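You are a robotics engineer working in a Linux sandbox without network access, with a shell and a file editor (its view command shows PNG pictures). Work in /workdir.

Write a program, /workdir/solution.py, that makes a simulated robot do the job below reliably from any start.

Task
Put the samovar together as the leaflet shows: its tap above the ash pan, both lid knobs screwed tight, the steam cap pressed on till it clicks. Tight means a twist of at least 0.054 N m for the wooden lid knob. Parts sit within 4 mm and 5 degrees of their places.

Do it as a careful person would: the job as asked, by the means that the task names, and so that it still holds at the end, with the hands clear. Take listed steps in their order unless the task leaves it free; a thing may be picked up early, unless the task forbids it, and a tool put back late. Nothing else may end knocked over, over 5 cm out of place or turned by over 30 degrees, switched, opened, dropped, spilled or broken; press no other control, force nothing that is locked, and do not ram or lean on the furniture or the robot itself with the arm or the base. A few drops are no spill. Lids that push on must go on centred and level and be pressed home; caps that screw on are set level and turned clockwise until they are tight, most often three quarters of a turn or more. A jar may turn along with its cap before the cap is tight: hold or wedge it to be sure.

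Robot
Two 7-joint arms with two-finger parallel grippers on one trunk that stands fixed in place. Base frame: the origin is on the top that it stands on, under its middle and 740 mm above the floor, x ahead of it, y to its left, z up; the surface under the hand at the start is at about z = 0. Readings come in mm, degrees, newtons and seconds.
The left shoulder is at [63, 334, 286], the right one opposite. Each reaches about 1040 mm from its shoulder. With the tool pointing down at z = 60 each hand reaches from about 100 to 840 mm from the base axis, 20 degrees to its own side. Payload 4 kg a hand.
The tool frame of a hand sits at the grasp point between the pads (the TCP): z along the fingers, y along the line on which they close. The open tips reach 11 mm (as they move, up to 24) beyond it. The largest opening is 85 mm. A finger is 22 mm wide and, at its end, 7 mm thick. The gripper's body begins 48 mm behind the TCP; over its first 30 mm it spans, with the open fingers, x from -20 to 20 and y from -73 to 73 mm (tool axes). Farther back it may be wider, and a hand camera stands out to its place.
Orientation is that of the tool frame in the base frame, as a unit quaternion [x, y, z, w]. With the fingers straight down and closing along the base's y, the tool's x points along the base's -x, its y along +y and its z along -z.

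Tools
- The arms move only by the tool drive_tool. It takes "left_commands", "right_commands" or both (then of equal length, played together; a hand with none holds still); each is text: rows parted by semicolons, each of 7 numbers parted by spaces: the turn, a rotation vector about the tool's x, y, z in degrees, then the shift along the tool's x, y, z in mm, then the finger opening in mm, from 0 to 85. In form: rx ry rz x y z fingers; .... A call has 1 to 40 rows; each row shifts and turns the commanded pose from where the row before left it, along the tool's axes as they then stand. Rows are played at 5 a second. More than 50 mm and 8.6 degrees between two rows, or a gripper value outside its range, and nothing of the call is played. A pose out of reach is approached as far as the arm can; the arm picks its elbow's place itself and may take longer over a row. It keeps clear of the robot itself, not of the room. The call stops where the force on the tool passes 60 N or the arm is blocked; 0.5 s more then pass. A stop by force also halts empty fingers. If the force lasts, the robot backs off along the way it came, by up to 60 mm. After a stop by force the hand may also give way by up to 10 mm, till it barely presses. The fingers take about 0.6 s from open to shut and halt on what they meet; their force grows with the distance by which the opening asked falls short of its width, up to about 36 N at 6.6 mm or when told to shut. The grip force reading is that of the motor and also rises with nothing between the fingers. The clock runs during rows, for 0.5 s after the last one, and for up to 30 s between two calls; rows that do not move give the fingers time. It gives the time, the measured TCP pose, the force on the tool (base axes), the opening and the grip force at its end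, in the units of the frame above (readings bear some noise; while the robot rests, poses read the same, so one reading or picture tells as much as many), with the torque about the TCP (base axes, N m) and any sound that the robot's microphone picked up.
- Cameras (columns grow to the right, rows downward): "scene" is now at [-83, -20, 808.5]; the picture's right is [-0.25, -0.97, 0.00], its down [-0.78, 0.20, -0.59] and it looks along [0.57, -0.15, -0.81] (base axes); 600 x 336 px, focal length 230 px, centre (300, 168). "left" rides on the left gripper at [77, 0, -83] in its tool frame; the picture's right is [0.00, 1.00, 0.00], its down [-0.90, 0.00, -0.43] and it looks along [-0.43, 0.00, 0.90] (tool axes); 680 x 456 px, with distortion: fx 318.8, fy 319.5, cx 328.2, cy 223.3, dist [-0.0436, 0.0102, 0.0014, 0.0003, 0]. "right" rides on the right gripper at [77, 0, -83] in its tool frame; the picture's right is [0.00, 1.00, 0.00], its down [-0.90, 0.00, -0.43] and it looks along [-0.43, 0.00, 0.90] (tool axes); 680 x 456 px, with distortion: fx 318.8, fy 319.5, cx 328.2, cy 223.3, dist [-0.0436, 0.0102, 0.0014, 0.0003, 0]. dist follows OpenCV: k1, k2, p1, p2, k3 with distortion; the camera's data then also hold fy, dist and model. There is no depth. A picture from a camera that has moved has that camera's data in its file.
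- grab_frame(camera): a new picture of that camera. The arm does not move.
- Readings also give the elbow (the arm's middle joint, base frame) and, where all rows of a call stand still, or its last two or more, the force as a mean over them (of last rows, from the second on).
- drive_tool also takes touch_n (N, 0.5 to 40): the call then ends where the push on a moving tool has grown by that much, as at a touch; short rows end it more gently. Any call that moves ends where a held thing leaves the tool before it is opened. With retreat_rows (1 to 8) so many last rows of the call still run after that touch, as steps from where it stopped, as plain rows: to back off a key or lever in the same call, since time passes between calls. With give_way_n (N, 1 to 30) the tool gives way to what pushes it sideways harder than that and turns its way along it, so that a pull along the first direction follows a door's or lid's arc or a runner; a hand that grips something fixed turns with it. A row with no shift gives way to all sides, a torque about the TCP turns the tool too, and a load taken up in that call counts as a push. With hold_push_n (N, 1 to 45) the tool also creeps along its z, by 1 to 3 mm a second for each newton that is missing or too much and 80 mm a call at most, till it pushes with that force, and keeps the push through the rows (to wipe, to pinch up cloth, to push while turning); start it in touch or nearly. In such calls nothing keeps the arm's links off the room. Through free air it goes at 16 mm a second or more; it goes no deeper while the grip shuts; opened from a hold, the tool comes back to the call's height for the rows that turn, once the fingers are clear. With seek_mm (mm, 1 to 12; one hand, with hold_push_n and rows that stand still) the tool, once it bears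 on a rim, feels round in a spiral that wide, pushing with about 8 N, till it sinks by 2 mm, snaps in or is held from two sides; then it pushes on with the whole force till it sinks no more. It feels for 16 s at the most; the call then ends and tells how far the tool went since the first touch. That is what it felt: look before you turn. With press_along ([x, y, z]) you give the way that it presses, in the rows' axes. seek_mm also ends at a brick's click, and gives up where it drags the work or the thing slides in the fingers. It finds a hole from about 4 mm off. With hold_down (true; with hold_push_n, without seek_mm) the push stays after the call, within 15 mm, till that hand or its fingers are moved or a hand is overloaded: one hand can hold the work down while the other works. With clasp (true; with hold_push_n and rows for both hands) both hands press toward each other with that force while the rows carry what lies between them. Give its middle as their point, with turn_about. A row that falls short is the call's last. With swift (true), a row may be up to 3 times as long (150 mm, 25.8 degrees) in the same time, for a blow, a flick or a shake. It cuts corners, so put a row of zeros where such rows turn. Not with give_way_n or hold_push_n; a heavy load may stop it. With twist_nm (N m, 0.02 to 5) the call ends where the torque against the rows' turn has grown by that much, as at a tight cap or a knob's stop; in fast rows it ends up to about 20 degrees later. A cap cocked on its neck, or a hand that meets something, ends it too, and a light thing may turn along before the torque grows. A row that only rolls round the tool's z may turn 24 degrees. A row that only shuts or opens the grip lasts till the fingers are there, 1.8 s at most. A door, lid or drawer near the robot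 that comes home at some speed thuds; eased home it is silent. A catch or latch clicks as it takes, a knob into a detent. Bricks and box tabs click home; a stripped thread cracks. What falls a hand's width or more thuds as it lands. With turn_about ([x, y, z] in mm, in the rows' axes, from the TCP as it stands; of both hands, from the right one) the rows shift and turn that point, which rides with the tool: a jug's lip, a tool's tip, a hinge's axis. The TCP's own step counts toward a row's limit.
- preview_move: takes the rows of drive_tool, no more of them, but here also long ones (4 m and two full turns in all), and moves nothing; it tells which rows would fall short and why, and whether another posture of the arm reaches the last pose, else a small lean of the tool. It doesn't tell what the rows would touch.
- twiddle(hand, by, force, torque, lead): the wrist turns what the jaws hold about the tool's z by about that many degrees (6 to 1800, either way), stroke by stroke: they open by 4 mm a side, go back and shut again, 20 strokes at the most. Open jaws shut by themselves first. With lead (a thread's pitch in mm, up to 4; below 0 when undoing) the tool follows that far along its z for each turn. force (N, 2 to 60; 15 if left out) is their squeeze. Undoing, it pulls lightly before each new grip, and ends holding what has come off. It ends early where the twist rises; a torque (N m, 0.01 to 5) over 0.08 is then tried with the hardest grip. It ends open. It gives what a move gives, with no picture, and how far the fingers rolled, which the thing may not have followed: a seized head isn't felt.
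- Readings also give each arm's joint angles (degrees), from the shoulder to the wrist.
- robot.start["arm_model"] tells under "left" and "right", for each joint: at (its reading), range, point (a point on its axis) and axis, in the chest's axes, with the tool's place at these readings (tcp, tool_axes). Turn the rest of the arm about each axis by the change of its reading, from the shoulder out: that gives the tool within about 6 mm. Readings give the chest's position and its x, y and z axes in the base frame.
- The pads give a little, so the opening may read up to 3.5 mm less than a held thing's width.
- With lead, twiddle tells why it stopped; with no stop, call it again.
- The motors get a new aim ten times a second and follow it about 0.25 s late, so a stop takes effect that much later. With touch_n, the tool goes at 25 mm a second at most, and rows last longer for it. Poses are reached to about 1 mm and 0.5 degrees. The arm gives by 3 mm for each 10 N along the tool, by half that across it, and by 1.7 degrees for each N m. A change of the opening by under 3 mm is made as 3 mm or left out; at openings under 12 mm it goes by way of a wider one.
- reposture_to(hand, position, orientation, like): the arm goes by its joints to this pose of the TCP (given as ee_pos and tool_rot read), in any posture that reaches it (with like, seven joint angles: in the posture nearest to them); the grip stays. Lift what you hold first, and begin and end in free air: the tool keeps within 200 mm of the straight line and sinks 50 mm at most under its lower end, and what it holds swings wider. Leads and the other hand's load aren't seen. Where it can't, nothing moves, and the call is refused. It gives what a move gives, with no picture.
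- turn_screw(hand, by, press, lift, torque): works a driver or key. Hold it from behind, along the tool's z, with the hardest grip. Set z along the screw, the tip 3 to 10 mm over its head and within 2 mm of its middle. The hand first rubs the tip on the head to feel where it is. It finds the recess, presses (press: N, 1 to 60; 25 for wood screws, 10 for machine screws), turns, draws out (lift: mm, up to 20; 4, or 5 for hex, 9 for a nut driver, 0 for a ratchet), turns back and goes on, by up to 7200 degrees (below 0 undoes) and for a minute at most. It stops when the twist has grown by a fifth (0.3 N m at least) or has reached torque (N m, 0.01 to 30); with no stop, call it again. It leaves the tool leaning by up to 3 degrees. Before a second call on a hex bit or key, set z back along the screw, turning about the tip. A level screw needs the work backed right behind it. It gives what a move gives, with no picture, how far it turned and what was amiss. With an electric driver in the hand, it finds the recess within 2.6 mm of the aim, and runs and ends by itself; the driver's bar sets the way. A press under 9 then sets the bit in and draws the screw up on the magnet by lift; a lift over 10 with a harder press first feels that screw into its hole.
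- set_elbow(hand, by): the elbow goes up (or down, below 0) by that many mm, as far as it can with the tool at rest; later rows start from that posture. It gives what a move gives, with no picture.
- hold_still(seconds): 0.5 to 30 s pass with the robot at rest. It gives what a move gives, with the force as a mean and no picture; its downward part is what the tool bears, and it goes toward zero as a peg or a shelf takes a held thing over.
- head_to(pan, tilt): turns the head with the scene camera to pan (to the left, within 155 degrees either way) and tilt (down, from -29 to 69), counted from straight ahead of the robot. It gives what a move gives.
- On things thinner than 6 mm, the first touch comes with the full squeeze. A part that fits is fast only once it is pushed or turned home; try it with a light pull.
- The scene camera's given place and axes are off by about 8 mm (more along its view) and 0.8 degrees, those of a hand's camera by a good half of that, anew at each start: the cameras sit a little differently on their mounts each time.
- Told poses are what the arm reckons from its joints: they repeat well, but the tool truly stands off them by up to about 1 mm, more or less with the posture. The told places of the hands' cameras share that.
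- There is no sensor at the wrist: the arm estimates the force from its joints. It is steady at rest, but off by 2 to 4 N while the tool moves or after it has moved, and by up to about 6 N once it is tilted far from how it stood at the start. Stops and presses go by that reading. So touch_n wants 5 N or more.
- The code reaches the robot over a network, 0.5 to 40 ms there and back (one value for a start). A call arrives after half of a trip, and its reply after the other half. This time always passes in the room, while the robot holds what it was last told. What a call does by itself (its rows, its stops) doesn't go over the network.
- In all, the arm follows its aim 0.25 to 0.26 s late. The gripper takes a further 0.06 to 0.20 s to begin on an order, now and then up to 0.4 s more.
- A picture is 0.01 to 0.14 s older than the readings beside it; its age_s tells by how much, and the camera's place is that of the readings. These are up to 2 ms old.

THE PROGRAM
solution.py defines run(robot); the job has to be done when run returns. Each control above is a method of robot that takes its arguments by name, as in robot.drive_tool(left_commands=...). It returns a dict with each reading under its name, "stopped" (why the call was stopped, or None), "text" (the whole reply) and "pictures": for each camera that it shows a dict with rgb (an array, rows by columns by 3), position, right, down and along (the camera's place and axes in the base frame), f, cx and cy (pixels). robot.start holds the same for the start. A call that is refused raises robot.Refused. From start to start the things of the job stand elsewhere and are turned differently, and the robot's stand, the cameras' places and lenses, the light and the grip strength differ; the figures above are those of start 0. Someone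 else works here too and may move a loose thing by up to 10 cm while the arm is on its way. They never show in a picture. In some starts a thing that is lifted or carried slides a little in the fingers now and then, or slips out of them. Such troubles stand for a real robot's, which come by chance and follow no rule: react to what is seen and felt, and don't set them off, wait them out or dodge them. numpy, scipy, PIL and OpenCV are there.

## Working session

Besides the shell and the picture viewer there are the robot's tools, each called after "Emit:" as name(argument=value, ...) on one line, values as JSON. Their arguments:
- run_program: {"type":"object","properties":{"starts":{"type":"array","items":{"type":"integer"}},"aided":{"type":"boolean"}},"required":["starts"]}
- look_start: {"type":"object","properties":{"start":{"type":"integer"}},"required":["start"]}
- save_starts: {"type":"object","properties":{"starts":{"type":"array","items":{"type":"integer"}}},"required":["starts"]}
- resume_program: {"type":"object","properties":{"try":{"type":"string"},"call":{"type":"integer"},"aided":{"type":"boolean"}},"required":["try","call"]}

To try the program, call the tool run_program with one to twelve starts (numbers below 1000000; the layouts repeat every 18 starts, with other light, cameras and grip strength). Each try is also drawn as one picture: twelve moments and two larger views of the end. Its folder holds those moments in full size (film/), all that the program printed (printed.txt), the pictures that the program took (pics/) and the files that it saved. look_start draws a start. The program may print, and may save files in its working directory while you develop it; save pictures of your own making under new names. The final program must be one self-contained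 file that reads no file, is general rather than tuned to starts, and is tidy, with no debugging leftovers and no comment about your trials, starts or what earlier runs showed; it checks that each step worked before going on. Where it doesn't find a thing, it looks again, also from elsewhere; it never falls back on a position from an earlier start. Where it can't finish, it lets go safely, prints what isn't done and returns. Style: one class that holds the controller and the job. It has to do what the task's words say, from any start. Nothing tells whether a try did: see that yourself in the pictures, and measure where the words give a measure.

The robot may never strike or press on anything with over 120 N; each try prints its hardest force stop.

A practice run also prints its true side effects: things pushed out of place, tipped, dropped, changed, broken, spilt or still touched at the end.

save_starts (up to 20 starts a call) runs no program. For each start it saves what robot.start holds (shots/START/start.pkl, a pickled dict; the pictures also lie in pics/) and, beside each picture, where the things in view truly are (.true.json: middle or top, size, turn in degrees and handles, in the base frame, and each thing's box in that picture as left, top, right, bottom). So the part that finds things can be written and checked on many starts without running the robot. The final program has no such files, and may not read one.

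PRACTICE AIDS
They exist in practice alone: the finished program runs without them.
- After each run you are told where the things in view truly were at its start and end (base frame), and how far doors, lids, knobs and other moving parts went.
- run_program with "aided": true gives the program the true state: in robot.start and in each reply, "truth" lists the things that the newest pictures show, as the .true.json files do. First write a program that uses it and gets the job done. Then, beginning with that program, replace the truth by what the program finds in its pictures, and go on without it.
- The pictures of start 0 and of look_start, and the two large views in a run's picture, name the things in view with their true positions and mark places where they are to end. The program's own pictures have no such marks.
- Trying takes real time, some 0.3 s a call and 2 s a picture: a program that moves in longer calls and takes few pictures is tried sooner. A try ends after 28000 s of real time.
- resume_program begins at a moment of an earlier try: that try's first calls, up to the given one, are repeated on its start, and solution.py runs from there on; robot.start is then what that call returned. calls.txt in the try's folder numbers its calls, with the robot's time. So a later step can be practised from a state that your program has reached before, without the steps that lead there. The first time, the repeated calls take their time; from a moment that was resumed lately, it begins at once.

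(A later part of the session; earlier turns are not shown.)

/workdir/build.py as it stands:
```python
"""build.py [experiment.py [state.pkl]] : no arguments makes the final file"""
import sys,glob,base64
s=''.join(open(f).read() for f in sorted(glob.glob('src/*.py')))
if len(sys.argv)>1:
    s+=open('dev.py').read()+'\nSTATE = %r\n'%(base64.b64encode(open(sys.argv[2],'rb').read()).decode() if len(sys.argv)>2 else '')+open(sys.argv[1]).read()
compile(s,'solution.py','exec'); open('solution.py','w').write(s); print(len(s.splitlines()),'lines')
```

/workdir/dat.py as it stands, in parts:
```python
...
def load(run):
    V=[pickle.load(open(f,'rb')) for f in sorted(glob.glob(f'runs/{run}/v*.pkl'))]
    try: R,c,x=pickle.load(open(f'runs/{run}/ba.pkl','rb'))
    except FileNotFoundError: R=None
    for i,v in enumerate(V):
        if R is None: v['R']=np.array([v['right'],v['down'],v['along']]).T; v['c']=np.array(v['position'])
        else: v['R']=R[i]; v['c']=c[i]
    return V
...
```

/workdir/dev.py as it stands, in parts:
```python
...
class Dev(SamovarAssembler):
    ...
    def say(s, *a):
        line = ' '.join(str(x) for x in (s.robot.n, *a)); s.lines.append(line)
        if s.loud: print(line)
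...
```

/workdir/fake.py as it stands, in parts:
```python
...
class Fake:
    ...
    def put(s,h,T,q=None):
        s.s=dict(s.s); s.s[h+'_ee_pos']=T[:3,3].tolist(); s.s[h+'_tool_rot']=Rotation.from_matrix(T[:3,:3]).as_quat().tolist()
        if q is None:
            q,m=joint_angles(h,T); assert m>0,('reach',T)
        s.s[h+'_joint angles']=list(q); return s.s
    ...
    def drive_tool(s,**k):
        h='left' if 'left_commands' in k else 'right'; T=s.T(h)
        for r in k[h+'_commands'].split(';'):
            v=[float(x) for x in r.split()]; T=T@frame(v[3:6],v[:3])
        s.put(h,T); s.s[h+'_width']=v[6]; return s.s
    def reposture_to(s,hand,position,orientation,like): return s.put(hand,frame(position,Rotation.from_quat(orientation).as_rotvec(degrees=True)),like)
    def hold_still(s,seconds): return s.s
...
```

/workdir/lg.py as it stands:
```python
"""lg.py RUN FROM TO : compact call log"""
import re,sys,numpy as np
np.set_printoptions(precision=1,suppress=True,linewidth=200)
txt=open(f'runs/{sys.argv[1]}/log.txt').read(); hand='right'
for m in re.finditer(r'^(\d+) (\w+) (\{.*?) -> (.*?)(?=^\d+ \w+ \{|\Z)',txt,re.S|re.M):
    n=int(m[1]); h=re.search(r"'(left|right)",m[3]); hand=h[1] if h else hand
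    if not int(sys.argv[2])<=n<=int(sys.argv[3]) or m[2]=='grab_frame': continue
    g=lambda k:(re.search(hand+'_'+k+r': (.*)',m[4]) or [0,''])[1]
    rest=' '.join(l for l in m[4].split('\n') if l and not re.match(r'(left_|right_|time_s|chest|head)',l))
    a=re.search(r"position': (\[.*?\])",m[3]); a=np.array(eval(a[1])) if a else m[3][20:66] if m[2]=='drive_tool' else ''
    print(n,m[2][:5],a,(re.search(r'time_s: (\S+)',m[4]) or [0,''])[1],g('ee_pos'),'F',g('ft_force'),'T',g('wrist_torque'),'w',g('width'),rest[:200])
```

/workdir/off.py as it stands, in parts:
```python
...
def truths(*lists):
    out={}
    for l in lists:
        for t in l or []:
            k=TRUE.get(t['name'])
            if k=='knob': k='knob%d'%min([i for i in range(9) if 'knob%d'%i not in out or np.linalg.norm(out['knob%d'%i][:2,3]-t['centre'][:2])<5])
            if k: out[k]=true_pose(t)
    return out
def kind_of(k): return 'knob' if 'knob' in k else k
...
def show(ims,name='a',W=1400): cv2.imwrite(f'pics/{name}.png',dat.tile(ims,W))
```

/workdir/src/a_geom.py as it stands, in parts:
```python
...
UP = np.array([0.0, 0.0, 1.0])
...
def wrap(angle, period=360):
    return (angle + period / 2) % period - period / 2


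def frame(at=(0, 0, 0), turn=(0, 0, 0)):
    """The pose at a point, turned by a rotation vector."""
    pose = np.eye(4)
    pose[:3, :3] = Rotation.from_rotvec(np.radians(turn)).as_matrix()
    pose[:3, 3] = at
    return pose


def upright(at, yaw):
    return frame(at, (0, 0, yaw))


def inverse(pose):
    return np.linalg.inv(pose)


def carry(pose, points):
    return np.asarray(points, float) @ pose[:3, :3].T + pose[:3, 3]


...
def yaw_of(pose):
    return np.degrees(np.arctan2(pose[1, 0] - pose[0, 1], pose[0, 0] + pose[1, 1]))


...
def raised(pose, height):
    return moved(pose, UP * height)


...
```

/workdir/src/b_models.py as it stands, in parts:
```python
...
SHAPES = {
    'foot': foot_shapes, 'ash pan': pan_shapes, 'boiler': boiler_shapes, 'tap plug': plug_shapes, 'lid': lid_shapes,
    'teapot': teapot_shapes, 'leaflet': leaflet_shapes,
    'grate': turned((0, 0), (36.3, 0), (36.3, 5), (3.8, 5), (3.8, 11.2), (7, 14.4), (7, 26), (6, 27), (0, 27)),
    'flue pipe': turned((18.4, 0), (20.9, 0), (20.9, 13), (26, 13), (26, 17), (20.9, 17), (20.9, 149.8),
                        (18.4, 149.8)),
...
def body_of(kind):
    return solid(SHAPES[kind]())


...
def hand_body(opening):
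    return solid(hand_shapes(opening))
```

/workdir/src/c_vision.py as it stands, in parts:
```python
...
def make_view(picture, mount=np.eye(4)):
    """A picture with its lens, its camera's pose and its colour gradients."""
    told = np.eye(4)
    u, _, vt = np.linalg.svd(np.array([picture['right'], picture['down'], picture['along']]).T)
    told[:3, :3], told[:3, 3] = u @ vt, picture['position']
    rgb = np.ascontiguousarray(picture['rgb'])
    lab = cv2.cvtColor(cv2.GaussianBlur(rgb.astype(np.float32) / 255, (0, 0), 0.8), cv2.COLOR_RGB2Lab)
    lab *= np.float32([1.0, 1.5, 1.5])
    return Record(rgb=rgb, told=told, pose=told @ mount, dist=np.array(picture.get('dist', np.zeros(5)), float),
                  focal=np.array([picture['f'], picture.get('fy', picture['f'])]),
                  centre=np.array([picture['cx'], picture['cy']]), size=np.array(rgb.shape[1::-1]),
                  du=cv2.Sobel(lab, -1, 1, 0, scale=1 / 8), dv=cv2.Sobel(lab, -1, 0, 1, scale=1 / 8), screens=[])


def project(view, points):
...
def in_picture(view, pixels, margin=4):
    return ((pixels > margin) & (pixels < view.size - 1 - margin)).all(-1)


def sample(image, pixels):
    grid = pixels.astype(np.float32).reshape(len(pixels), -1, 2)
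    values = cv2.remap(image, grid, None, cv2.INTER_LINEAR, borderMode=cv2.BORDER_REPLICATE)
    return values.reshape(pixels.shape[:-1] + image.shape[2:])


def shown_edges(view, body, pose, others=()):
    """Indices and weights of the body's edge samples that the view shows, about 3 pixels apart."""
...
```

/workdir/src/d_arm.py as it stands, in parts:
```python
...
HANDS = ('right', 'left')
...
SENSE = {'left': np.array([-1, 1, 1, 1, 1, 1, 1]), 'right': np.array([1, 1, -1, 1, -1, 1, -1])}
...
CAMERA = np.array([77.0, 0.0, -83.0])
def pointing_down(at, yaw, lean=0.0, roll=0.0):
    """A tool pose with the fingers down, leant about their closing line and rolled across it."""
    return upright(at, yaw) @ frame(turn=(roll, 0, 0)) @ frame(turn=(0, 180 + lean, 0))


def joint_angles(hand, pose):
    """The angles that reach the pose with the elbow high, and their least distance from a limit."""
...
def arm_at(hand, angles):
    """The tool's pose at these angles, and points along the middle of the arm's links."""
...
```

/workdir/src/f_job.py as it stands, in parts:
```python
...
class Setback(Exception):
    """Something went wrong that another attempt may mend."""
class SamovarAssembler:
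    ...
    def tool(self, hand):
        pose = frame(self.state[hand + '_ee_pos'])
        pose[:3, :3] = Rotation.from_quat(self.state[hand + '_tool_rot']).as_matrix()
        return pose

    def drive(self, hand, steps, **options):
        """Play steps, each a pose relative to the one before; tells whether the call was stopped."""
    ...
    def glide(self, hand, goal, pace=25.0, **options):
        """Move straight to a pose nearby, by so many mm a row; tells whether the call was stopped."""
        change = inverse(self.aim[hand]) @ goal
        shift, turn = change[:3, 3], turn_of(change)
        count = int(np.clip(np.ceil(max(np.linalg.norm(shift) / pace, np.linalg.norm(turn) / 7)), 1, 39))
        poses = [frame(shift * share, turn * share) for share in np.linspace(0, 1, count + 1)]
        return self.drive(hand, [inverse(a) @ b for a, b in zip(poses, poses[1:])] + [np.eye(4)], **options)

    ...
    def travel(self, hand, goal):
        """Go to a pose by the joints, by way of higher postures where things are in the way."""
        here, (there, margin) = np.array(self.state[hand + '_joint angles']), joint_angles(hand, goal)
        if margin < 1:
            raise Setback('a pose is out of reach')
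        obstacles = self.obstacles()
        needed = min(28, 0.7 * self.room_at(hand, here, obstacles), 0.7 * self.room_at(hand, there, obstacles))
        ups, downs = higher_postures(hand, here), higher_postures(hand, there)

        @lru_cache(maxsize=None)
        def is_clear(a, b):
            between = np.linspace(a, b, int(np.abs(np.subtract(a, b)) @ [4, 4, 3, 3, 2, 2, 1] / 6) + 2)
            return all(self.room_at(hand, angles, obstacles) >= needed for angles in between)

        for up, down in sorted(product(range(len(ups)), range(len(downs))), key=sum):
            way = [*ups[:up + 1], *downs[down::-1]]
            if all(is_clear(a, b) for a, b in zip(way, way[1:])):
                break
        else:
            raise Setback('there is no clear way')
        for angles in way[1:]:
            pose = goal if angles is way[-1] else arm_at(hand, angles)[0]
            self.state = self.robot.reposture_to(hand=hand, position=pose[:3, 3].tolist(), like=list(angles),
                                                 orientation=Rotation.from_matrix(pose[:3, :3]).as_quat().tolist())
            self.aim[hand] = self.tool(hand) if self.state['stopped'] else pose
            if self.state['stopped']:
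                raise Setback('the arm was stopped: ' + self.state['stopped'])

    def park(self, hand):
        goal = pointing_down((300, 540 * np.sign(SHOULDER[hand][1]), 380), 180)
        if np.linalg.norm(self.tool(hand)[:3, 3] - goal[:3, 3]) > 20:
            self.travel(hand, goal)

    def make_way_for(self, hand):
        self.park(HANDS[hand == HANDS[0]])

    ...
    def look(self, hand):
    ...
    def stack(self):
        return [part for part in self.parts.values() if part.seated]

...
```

View /workdir/pics/a.png

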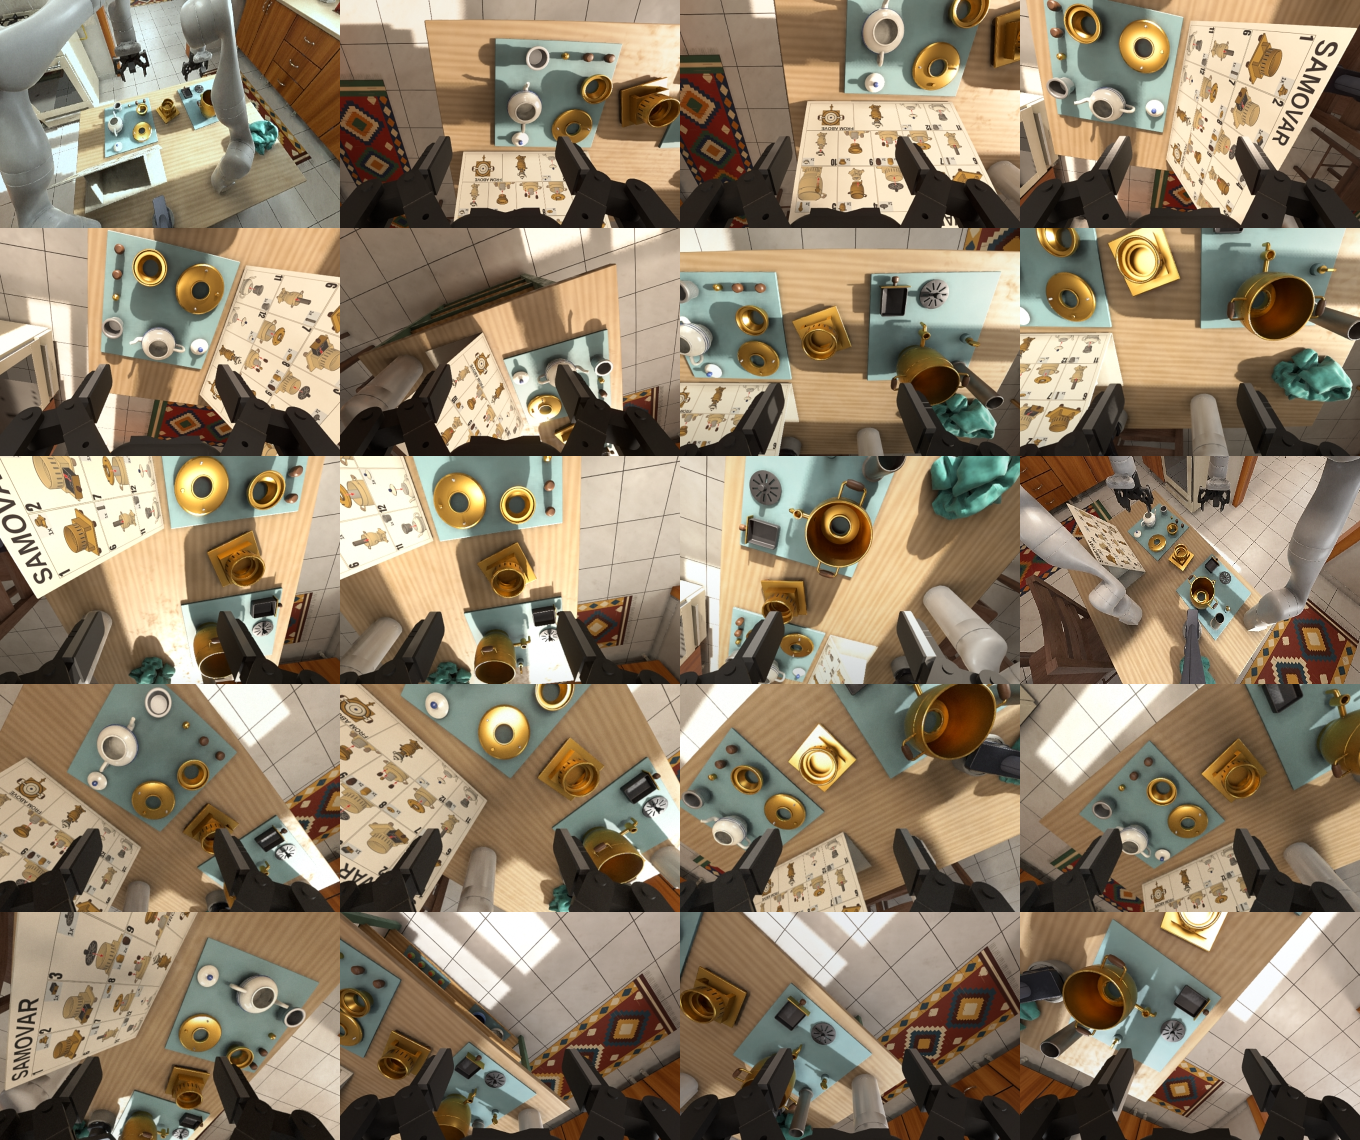

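```bash
cd /workdir && cat > src/c_wsearch.py <<'E'


# ---------------------------------------------------------------- searching the table

TABLE = np.array([[-120.0, -760.0], [880.0, 720.0]])
BOARD = 8.0
ROUND = {'grate', 'flue pipe', 'steam cap', 'knob', 'crown', 'strainer', 'teapot lid'}


@lru_cache(maxsize=None)
def outline_of(kind):
    """Samples of the level edges that a part shows from above, as rows of point and tangent."""
    body = body_of(kind)
    above = make_view(dict(rgb=np.zeros((400, 400, 3), np.uint8), right=(1, 0, 0), down=(0, -1, 0), along=(0, 0, -1),
                           position=(0, -300 * (kind == 'leaflet'), 1500), f=700, cx=200, cy=200))
    index, weight = shown_edges(above, body, np.eye(4))
    rows = body.rows[np.sort(index[weight == 1])]
    rows = rows[np.abs(rows[:, 5]) < 0.5, :6]
    return rows[np.unique(np.linspace(0, len(rows) - 1, 60).astype(int))]


def free_pixels(view):
    """A mask of the pixels that the robot's hand leaves free."""
    mask = np.ones(view.size[::-1], np.float32)
    for body, pose in view.screens:
        points = carry(pose, body.skin)
        for pixel in project(view, points[carry(inverse(view.pose), points)[:, 2] > 25]):
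            cv2.circle(mask, (int(pixel[0]), int(pixel[1])), 11, 0, -1)
    return mask


def level_edges(view, free, corner, size, height, cell):
    """The view as a map of a level plane: how well each cell shows an edge in each of 8 directions, and which show."""
    grid = np.stack(np.meshgrid(*[corner[i] + 2.0 * np.arange(size[i] * cell // 2) + 1 - cell / 2 for i in (0, 1)],
                                [height]), -1)[:, :, 0].astype(np.float32)
    pixels = project(view, grid)
    shown = sample(free, pixels) * in_picture(view, pixels)
    lab = sample(view.lab, pixels)
    dx, dy = cv2.Sobel(lab, -1, 1, 0, scale=1 / 8), cv2.Sobel(lab, -1, 0, 1, scale=1 / 8)
    xx, xy, yy = (np.einsum('ijk,ijk->ij', a, b) for a, b in ((dx, dx), (dx, dy), (dy, dy)))
    even, odd, shown = (cv2.resize(layer, tuple(size.tolist()), interpolation=cv2.INTER_AREA)
                        for layer in ((yy - xx) * shown / (xx + yy + 30), -2 * xy * shown / (xx + yy + 30), shown))
    return [np.maximum(np.cos(a, dtype='f') * even + np.sin(a, dtype='f') * odd, -0.3)
            for a in np.arange(8) * np.pi / 4], shown


def outline_maps(views, kinds, area, cell, reach):
    """For each kind, maps of the area with how well its outline matches the views there, and at which yaw."""
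    count = ((area[1] - area[0]) // cell).astype(int)
    yaws = {kind: np.arange(0, 1 if kind in ROUND else 360, 3 if kind == 'leaflet' else 12) for kind in kinds}
    totals = {kind: np.zeros((len(yaws[kind]), *count[::-1]), np.float16) for kind in kinds}
    looks = {kind: np.full(count[::-1], 1.0, np.float32) for kind in kinds}
    rim = int(max(np.linalg.norm(outline_of(kind)[:, :2], axis=1).max() for kind in kinds) // cell + 2)
    slack = cv2.getStructuringElement(cv2.MORPH_ELLIPSE, (int(18 // cell) | 1,) * 2)
    for view in views:
        middle = view.pose[:2, 3] + view.pose[:2, 2] * view.pose[2, 3] / 2 - area[0]
        low, high = (np.clip((middle + side * reach) // cell, 0, count).astype(int) for side in (-1, 1))
        (width, depth), window = high - low, np.s_[low[1]:high[1], low[0]:high[0]]
        free, levels = free_pixels(view), {}
        for kind in kinds if min(width, depth) > 0 else ():
            heights = np.round(outline_of(kind)[:, 2] / 5) * 5 + BOARD - 2
            for height in set(heights) - set(levels):
                levels[height] = level_edges(view, free, area[0] + (low - rim) * cell, high - low + 2 * rim, height, cell)
            looks[kind][window] += levels[np.sort(heights)[len(heights) // 2]][1][rim:-rim, rim:-rim]
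            for total, yaw in zip(totals[kind], yaws[kind]):
                turned_rows = carry(upright((0, 0, 0), yaw), outline_of(kind).reshape(-1, 2, 3))
                places = np.round(turned_rows[:, 0, :2] / cell).astype(int) + rim
                ways = np.round(np.arctan2(turned_rows[:, 1, 1], turned_rows[:, 1, 0]) * 8 / np.pi).astype(int) % 8
                match = np.zeros((depth, width), np.float32)
                for (x, y), way, height in zip(places, ways, heights):
                    match += levels[height][0][way][y:y + depth, x:x + width]
                total[window] += cv2.GaussianBlur(cv2.dilate(match, slack), (0, 0), 1.5) / len(heights)
    return {kind: (totals[kind].max(0) / looks[kind], yaws[kind][totals[kind].argmax(0)]) for kind in kinds}


def peaks(score, yaw, area, cell, count):
    """Upright poses at the highest peaks of a map."""
    score, poses = score.copy(), []
    for _ in range(count):
        row, column = np.unravel_index(score.argmax(), score.shape)
        poses.append((upright((*(area[0] + np.array([column, row]) * cell), BOARD), yaw[row, column]), score[row, column]))
        cv2.circle(score, (int(column), int(row)), int(22 // cell) + 2, -1, -1)
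    return poses
E
python - <<'E'
s=open('/workdir/src/c_vision.py').read()
s=s.replace("return Record(rgb=rgb, told=told,","return Record(rgb=rgb, lab=lab, told=told,")
open('/workdir/src/c_vision.py','w').write(s)
E
cat >> off.py <<'E'
STARTS=(0,2,5,6,8,10,11,16,21,23,35,41)
def survey_of(st):
    V=[];ts=[]
    for f in sorted(glob.glob(f'runs/008_start{st}/v*.pkl')):
        p=pickle.load(open(f,'rb')); ts+=p['truth']
        if 'p' in p:
            T=frame(p['p'],Rotation.from_quat(p['q']).as_rotvec(degrees=True)); p['position']=carry(T,CAMERA)
        v=make_view(p); v.hand=p['hand']; v.n=len(V)
        if 'p' in p: v.tool=T; v.screens=[(hand_body(85),T)]
        V.append(v)
    return V,truths(ts)
E
cat > t2.py <<'E'
from off import *
import sys
kinds=[k for k in SHAPES if k!='leaflet']
for st in map(int,sys.argv[1:]):
    V,T=survey_of(st); t=time.process_time()
    vs=[v for v in V if v.hand=='right'] if st%18!=5 else V[1:]
    M=outline_maps(vs,kinds,TABLE,2,420); t1=time.process_time()
    M.update(outline_maps(V[:1]+vs,['leaflet'],TABLE,8,700)); out=[]
    for k,p in T.items():
        P=peaks(*M[kind_of(k)],TABLE,8 if k=='leaflet' else 2,25); d=[np.linalg.norm((q-p)[:2,3]) for q,_ in P]; i=int(np.argmin(d))
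        wrong=[s for q,s in P if all(np.linalg.norm((q-u)[:2,3])>20 for n,u in T.items() if kind_of(n)==kind_of(k))][0]
        out.append('%s #%d %.0fmm %s%.2f/%.2f'%(k[-6:],i,d[i],'' if kind_of(k) in ROUND else '%.0fd '%wrap(yaw_of(P[i][0])-yaw_of(p)),P[i][1],wrong))
    print(st,'%.0fs %.0fs'%(t1-t,time.process_time()-t1),' | '.join(sorted(out)),flush=True)
E
(python t2.py 0 16 & python t2.py 23 8; wait)
```

```text
0 6s 1s am cap #8 1mm 0.39/0.50 | boiler #0 4mm 175d 0.30/0.23 | crown #0 1mm 0.69/0.38 | e pipe #15 41mm 0.18/0.54 | eaflet #6 49mm 0d 0.37/0.44 | foot #0 3mm -178d 0.38/0.32 | grate #2 6mm 0.35/0.51 | knob0 #0 4mm 0.58/0.44 | knob1 #1 4mm 0.48/0.44 | lid #0 1mm -78d 0.58/0.34 | ot lid #2 6mm 0.30/0.43 | p plug #3 10mm -161d 0.41/0.52 | rainer #11 140mm 0.27/0.68 | sh pan #2 7mm 7d 0.33/0.37 | teapot #12 106mm 96d 0.19/0.38
23 11s 2s am cap #0 1mm 0.61/0.55 | boiler #0 3mm 2d 0.34/0.28 | crown #0 6mm 0.72/0.43 | e pipe #9 214mm 0.20/0.41 | eaflet #9 240mm 2d 0.34/0.44 | foot #0 4mm 88d 0.34/0.22 | grate #0 4mm 0.42/0.39 | knob0 #1 3mm 0.49/0.46 | knob1 #0 3mm 0.50/0.46 | lid #0 1mm 8d 0.62/0.28 | ot lid #0 1mm 0.62/0.36 | p plug #3 124mm 86d 0.38/0.55 | rainer #1 2mm 0.55/0.70 | sh pan #0 1mm 2d 0.52/0.35 | teapot #0 3mm 2d 0.41/0.37
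16 6s 1s am cap #0 8mm 0.44/0.41 | boiler #0 8mm 4d 0.25/0.23 | crown #0 5mm 0.57/0.35 | e pipe #23 40mm 0.17/0.34 | eaflet #0 2mm 0d 0.60/0.56 | foot #0 6mm 179d 0.46/0.39 | grate #1 6mm 0.35/0.40 | knob0 #1 6mm 0.44/0.40 | knob1 #0 7mm 0.46/0.40 | lid #0 9mm -77d 0.49/0.27 | ot lid #2 18mm 0.29/0.33 | p plug #13 12mm 16d 0.33/0.50 | rainer #13 21mm 0.26/0.53 | sh pan #2 9mm 4d 0.39/0.44 | teapot #23 104mm 145d 0.18/0.34
8 6s 1s am cap #2 4mm 0.41/0.50 | boiler #0 4mm 1d 0.32/0.31 | crown #0 1mm 0.75/0.39 | e pipe #20 12mm 0.17/0.57 | eaflet #4 71mm 4d 0.45/0.60 | foot #0 4mm 177d 0.37/0.37 | grate #1 1mm 0.44/0.56 | knob0 #0 2mm 0.54/0.46 | knob1 #1 2mm 0.53/0.46 | lid #0 3mm -78d 0.61/0.33 | ot lid #2 10mm 0.31/0.43 | p plug #7 5mm -167d 0.38/0.45 | rainer #7 5mm 0.31/0.73 | sh pan #1 2mm 1d 0.39/0.41 | teapot #8 9mm 12d 0.21/0.40
```

```bash
cd /workdir && grep -h -i -E "heard|sound" runs/011_start*/log.txt runs/013_start*/log.txt | sort | uniq -c; python - <<'E'
s=open('/workdir/src/f_job.py').read()
a=s.index("        for up, down in sorted(product(range(len(ups))"); b=s.index("    def park(self")
s=s[:a]+'''        ways = ([*ups[:up + 1], *between, *downs[down::-1]]
                for up, down in sorted(product(range(len(ups)), range(len(downs))), key=sum)
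                for between in wrist_first_or_last(ups[up], downs[down]))
        way = next((way for way in ways if all(is_clear(a, b) for a, b in zip(way, way[1:]))), None)
        if way is None:
            raise Setback('there is no clear way')
        for before, angles in zip(way, way[1:]):
            if before[:6] == angles[:6]:
                self.roll(hand, angles[6] - before[6])
                continue
            pose = goal if angles is way[-1] else arm_at(hand, angles)[0]
            self.state = self.robot.reposture_to(hand=hand, position=pose[:3, 3].tolist(), like=list(angles),
                                                 orientation=Rotation.from_matrix(pose[:3, :3]).as_quat().tolist())
            self.aim[hand] = self.tool(hand) if self.state['stopped'] else pose
            if self.state['stopped']:
                raise Setback('the arm was stopped: ' + self.state['stopped'])

    def roll(self, hand, angle):
        """Turn the last joint by an angle."""
        count = int(abs(angle) // (12 if self.held else 23)) + 1
        if self.drive(hand, [frame(turn=UP * angle * SENSE[hand][6] / count)] * count + [np.eye(4)]):
            raise Setback('the wrist was stopped')

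'''+s[b:]
open('/workdir/src/f_job.py','w').write(s)
open('/workdir/src/d_arm.py','a').write('''

def wrist_first_or_last(start, end):
    """Stops between two postures that leave a long turn of the last joint to a quicker move of its own."""
    change = np.subtract(end, start)
    spare = np.sign(change[6]) * (abs(change[6]) - np.abs(change[:6]).max())
    if spare * np.sign(change[6]) < 30:
        return [[]]
    return [[(*start[:6], start[6] + spare)], [(*end[:6], end[6] - spare)], []]
''')
E
cat > x5.py <<'E'
def experiment(d):
    d.loud = False; out = []
    for h in HANDS:
        T = d.tool(h)
        if T[2, 3] < 330: d.glide(h, raised(T, 335 - T[2, 3]))
    foot = [t for t in d.robot.start['truth'] if t['name'] == 'samovar foot'][0]['centre']
    def spin(h, at, rolls):
        q = d.state[h + '_joint angles'][6]; rolls = rolls if q < 0 else rolls[::-1]
        a, m = joint_angles(h, pointing_down(at, 180)); pose = arm_at(h, [*a[:6], rolls[0]])[0]
        d.travel(h, pose)
        for i, r in enumerate(rolls):
            d.roll(h, r - d.state[h + '_joint angles'][6]) if i else d.drive(h, [np.eye(4)])
            v = d.look(h); rr = d.robot.r.hold_still(seconds=.5) if at[2] < 300 else d.state
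            d.say(h, d.state['time_s'], d.state[h + '_ee_pos'], d.state[h + '_tool_rot'], rr[h + '_tool_rot'], d.state[h + '_joint angles'])
    for h, stations in (('right', ((450, -450), (540, -170), (500, 80), (220, -140))), ('left', ((420, 60), (540, 300)))):
        d.make_way_for(h)
        for xy in stations:
            spin(h, (*xy, 335), [-135, -45, 45, 135])
            if xy == (500, 80): spin(h, (*foot[:2], 185), [-135, -45, 45, 135]); d.glide(h, raised(d.aim[h], 150))
    d.loud = True
E
python build.py x5.py; python - <<'E'
s=open('/workdir/fake.py').read()
s=s.replace("        s.put(h,T); s.s[h+'_width']=v[6]","        q=s.s[h+'_joint angles']; roll=np.abs(T[:3,2:]-s.T(h)[:3,2:]).max()<.01\n        s.put(h,T,[*q[:6],q[6]+SENSE[h][6]*sum(float(r.split()[2]) for r in k[h+'_commands'].split(';'))] if roll else None); s.s[h+'_width']=v[6]")
open('/workdir/fake.py','w').write(s)
E
for s in 0 5; do python fake.py $s | tail; cat /tmp/fake/log.txt | cut -c1-22 | awk '{print $2}' | uniq -c | tr '\n' ' ' | cut -c1-300; done; python -c "
from off import *
for h in HANDS:
  a,m=joint_angles(h,pointing_down((450,0,300),180)); P=arm_at(h,a)[0]; print(a,np.abs(arm_at(h,a+[0,0,0,0,0,0,30])[0]-P@frame(turn=UP*30*SENSE[h][6])).max())"
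```

```text
      1 heard: pop
      2 heard: snap
1125 lines
2.2385928630828857
      1 drive_tool       1 [460.6,       2 [0.0,       1 [0.       1 85.3       1 0.1       1 angles:       1 [223.9,       1 [498.8,       2 [0.0,       1 [0       1 85.3       1 0.1       1 angles:       1 [215.1,       1 position:       1 axes:       1 pan,       1 reposture_to       1 [460.6,   
2.244417190551758
      1 drive_tool       1 [468.6,       1 [-0.001       1 [0.0,       1 [0.       1 85.2       1 0.1       1 angles:       1 [224.0,       1 [444.6,       2 [0.0,       1 [0       1 85.2       1 0.2       1 angles:       1 [209.0,       1 position:       1 axes:       1 pan,       1 reposture_to   
[ 40.24  28.37   0.    70.15   0.    81.48 -40.24] 5.684341886080802e-14
[ 40.24  28.37   0.    70.15   0.    81.48 -40.24] 5.684341886080802e-14
```

```bash
cd /workdir; grep -l "heard: pop" runs/01*/log.txt; for r in 011_start0 011_start2 011_start5 011_start8; do python lg.py $r 1 400 | grep -B1 "heard" | cut -c1-250; done
```

```text
runs/011_start5/log.txt
43 drive 0.007 0.006 -0.011 0.015 -0.000 0.968 0.000;0. 98.0 [400.1, 16.5, 50.4] F [-1.0, 1.4, 0.4] T [-0.27, -0.24, 0.07] w 14.8 right joints allow a turn about the tool's z of: [360.0, -80.0] stopped in row 8 (right hand): the force on the tool cha
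44 drive 0.007 0.006 -0.011 0.029 -0.010 0.967 0.000;0. 101.0 [399.7, 16.3, 49.2] F [-1.3, 1.7, -0.2] T [-0.27, -0.1, 0.13] w 14.8 right joints allow a turn about the tool's z of: [360.0, -80.0] heard: snap stopped in row 12 (right hand): the force o
258 drive .007 0.008 -0.007 0.009 -0.003 0.943 0.000;0.0 518.5 [342.6, 109.5, 232.5] F [1.5, -1.2, 2.7] T [0.37, 0.09, -0.11] w 14.8 left joints allow a turn about the tool's z of: [190.0, -180.0] stopped in row 8 (left hand): the force on the tool c
259 drive .007 0.008 -0.008 -0.010 0.003 0.996 0.000;0.0 522.3 [342.7, 109.4, 227.0] F [0.2, -0.9, 1.6] T [0.46, -0.13, -0.12] w 14.8 left joints allow a turn about the tool's z of: [190.0, -180.0] heard: snap stopped in row 17 (left hand): the force
--
261 drive 0.012 -0.025 0.008 -0.057 0.008 0.930 0.000;-0 528.1 [343.0, 109.2, 226.7] F [-6.9, 5.6, 43.8] T [0.43, 0.22, -0.01] w 14.8 left joints allow a turn about the tool's z of: [250.0, -180.0]
262 drive .000 0.000 0.000 0.000 0.000 0.000 23.800'} 530.2 [343.4, 108.5, 227.8] F [0.2, -0.7, 0.7] T [0.14, -0.08, -0.1] w 24.0 left joints allow a turn about the tool's z of: [190.0, -180.0] heard: pop
```

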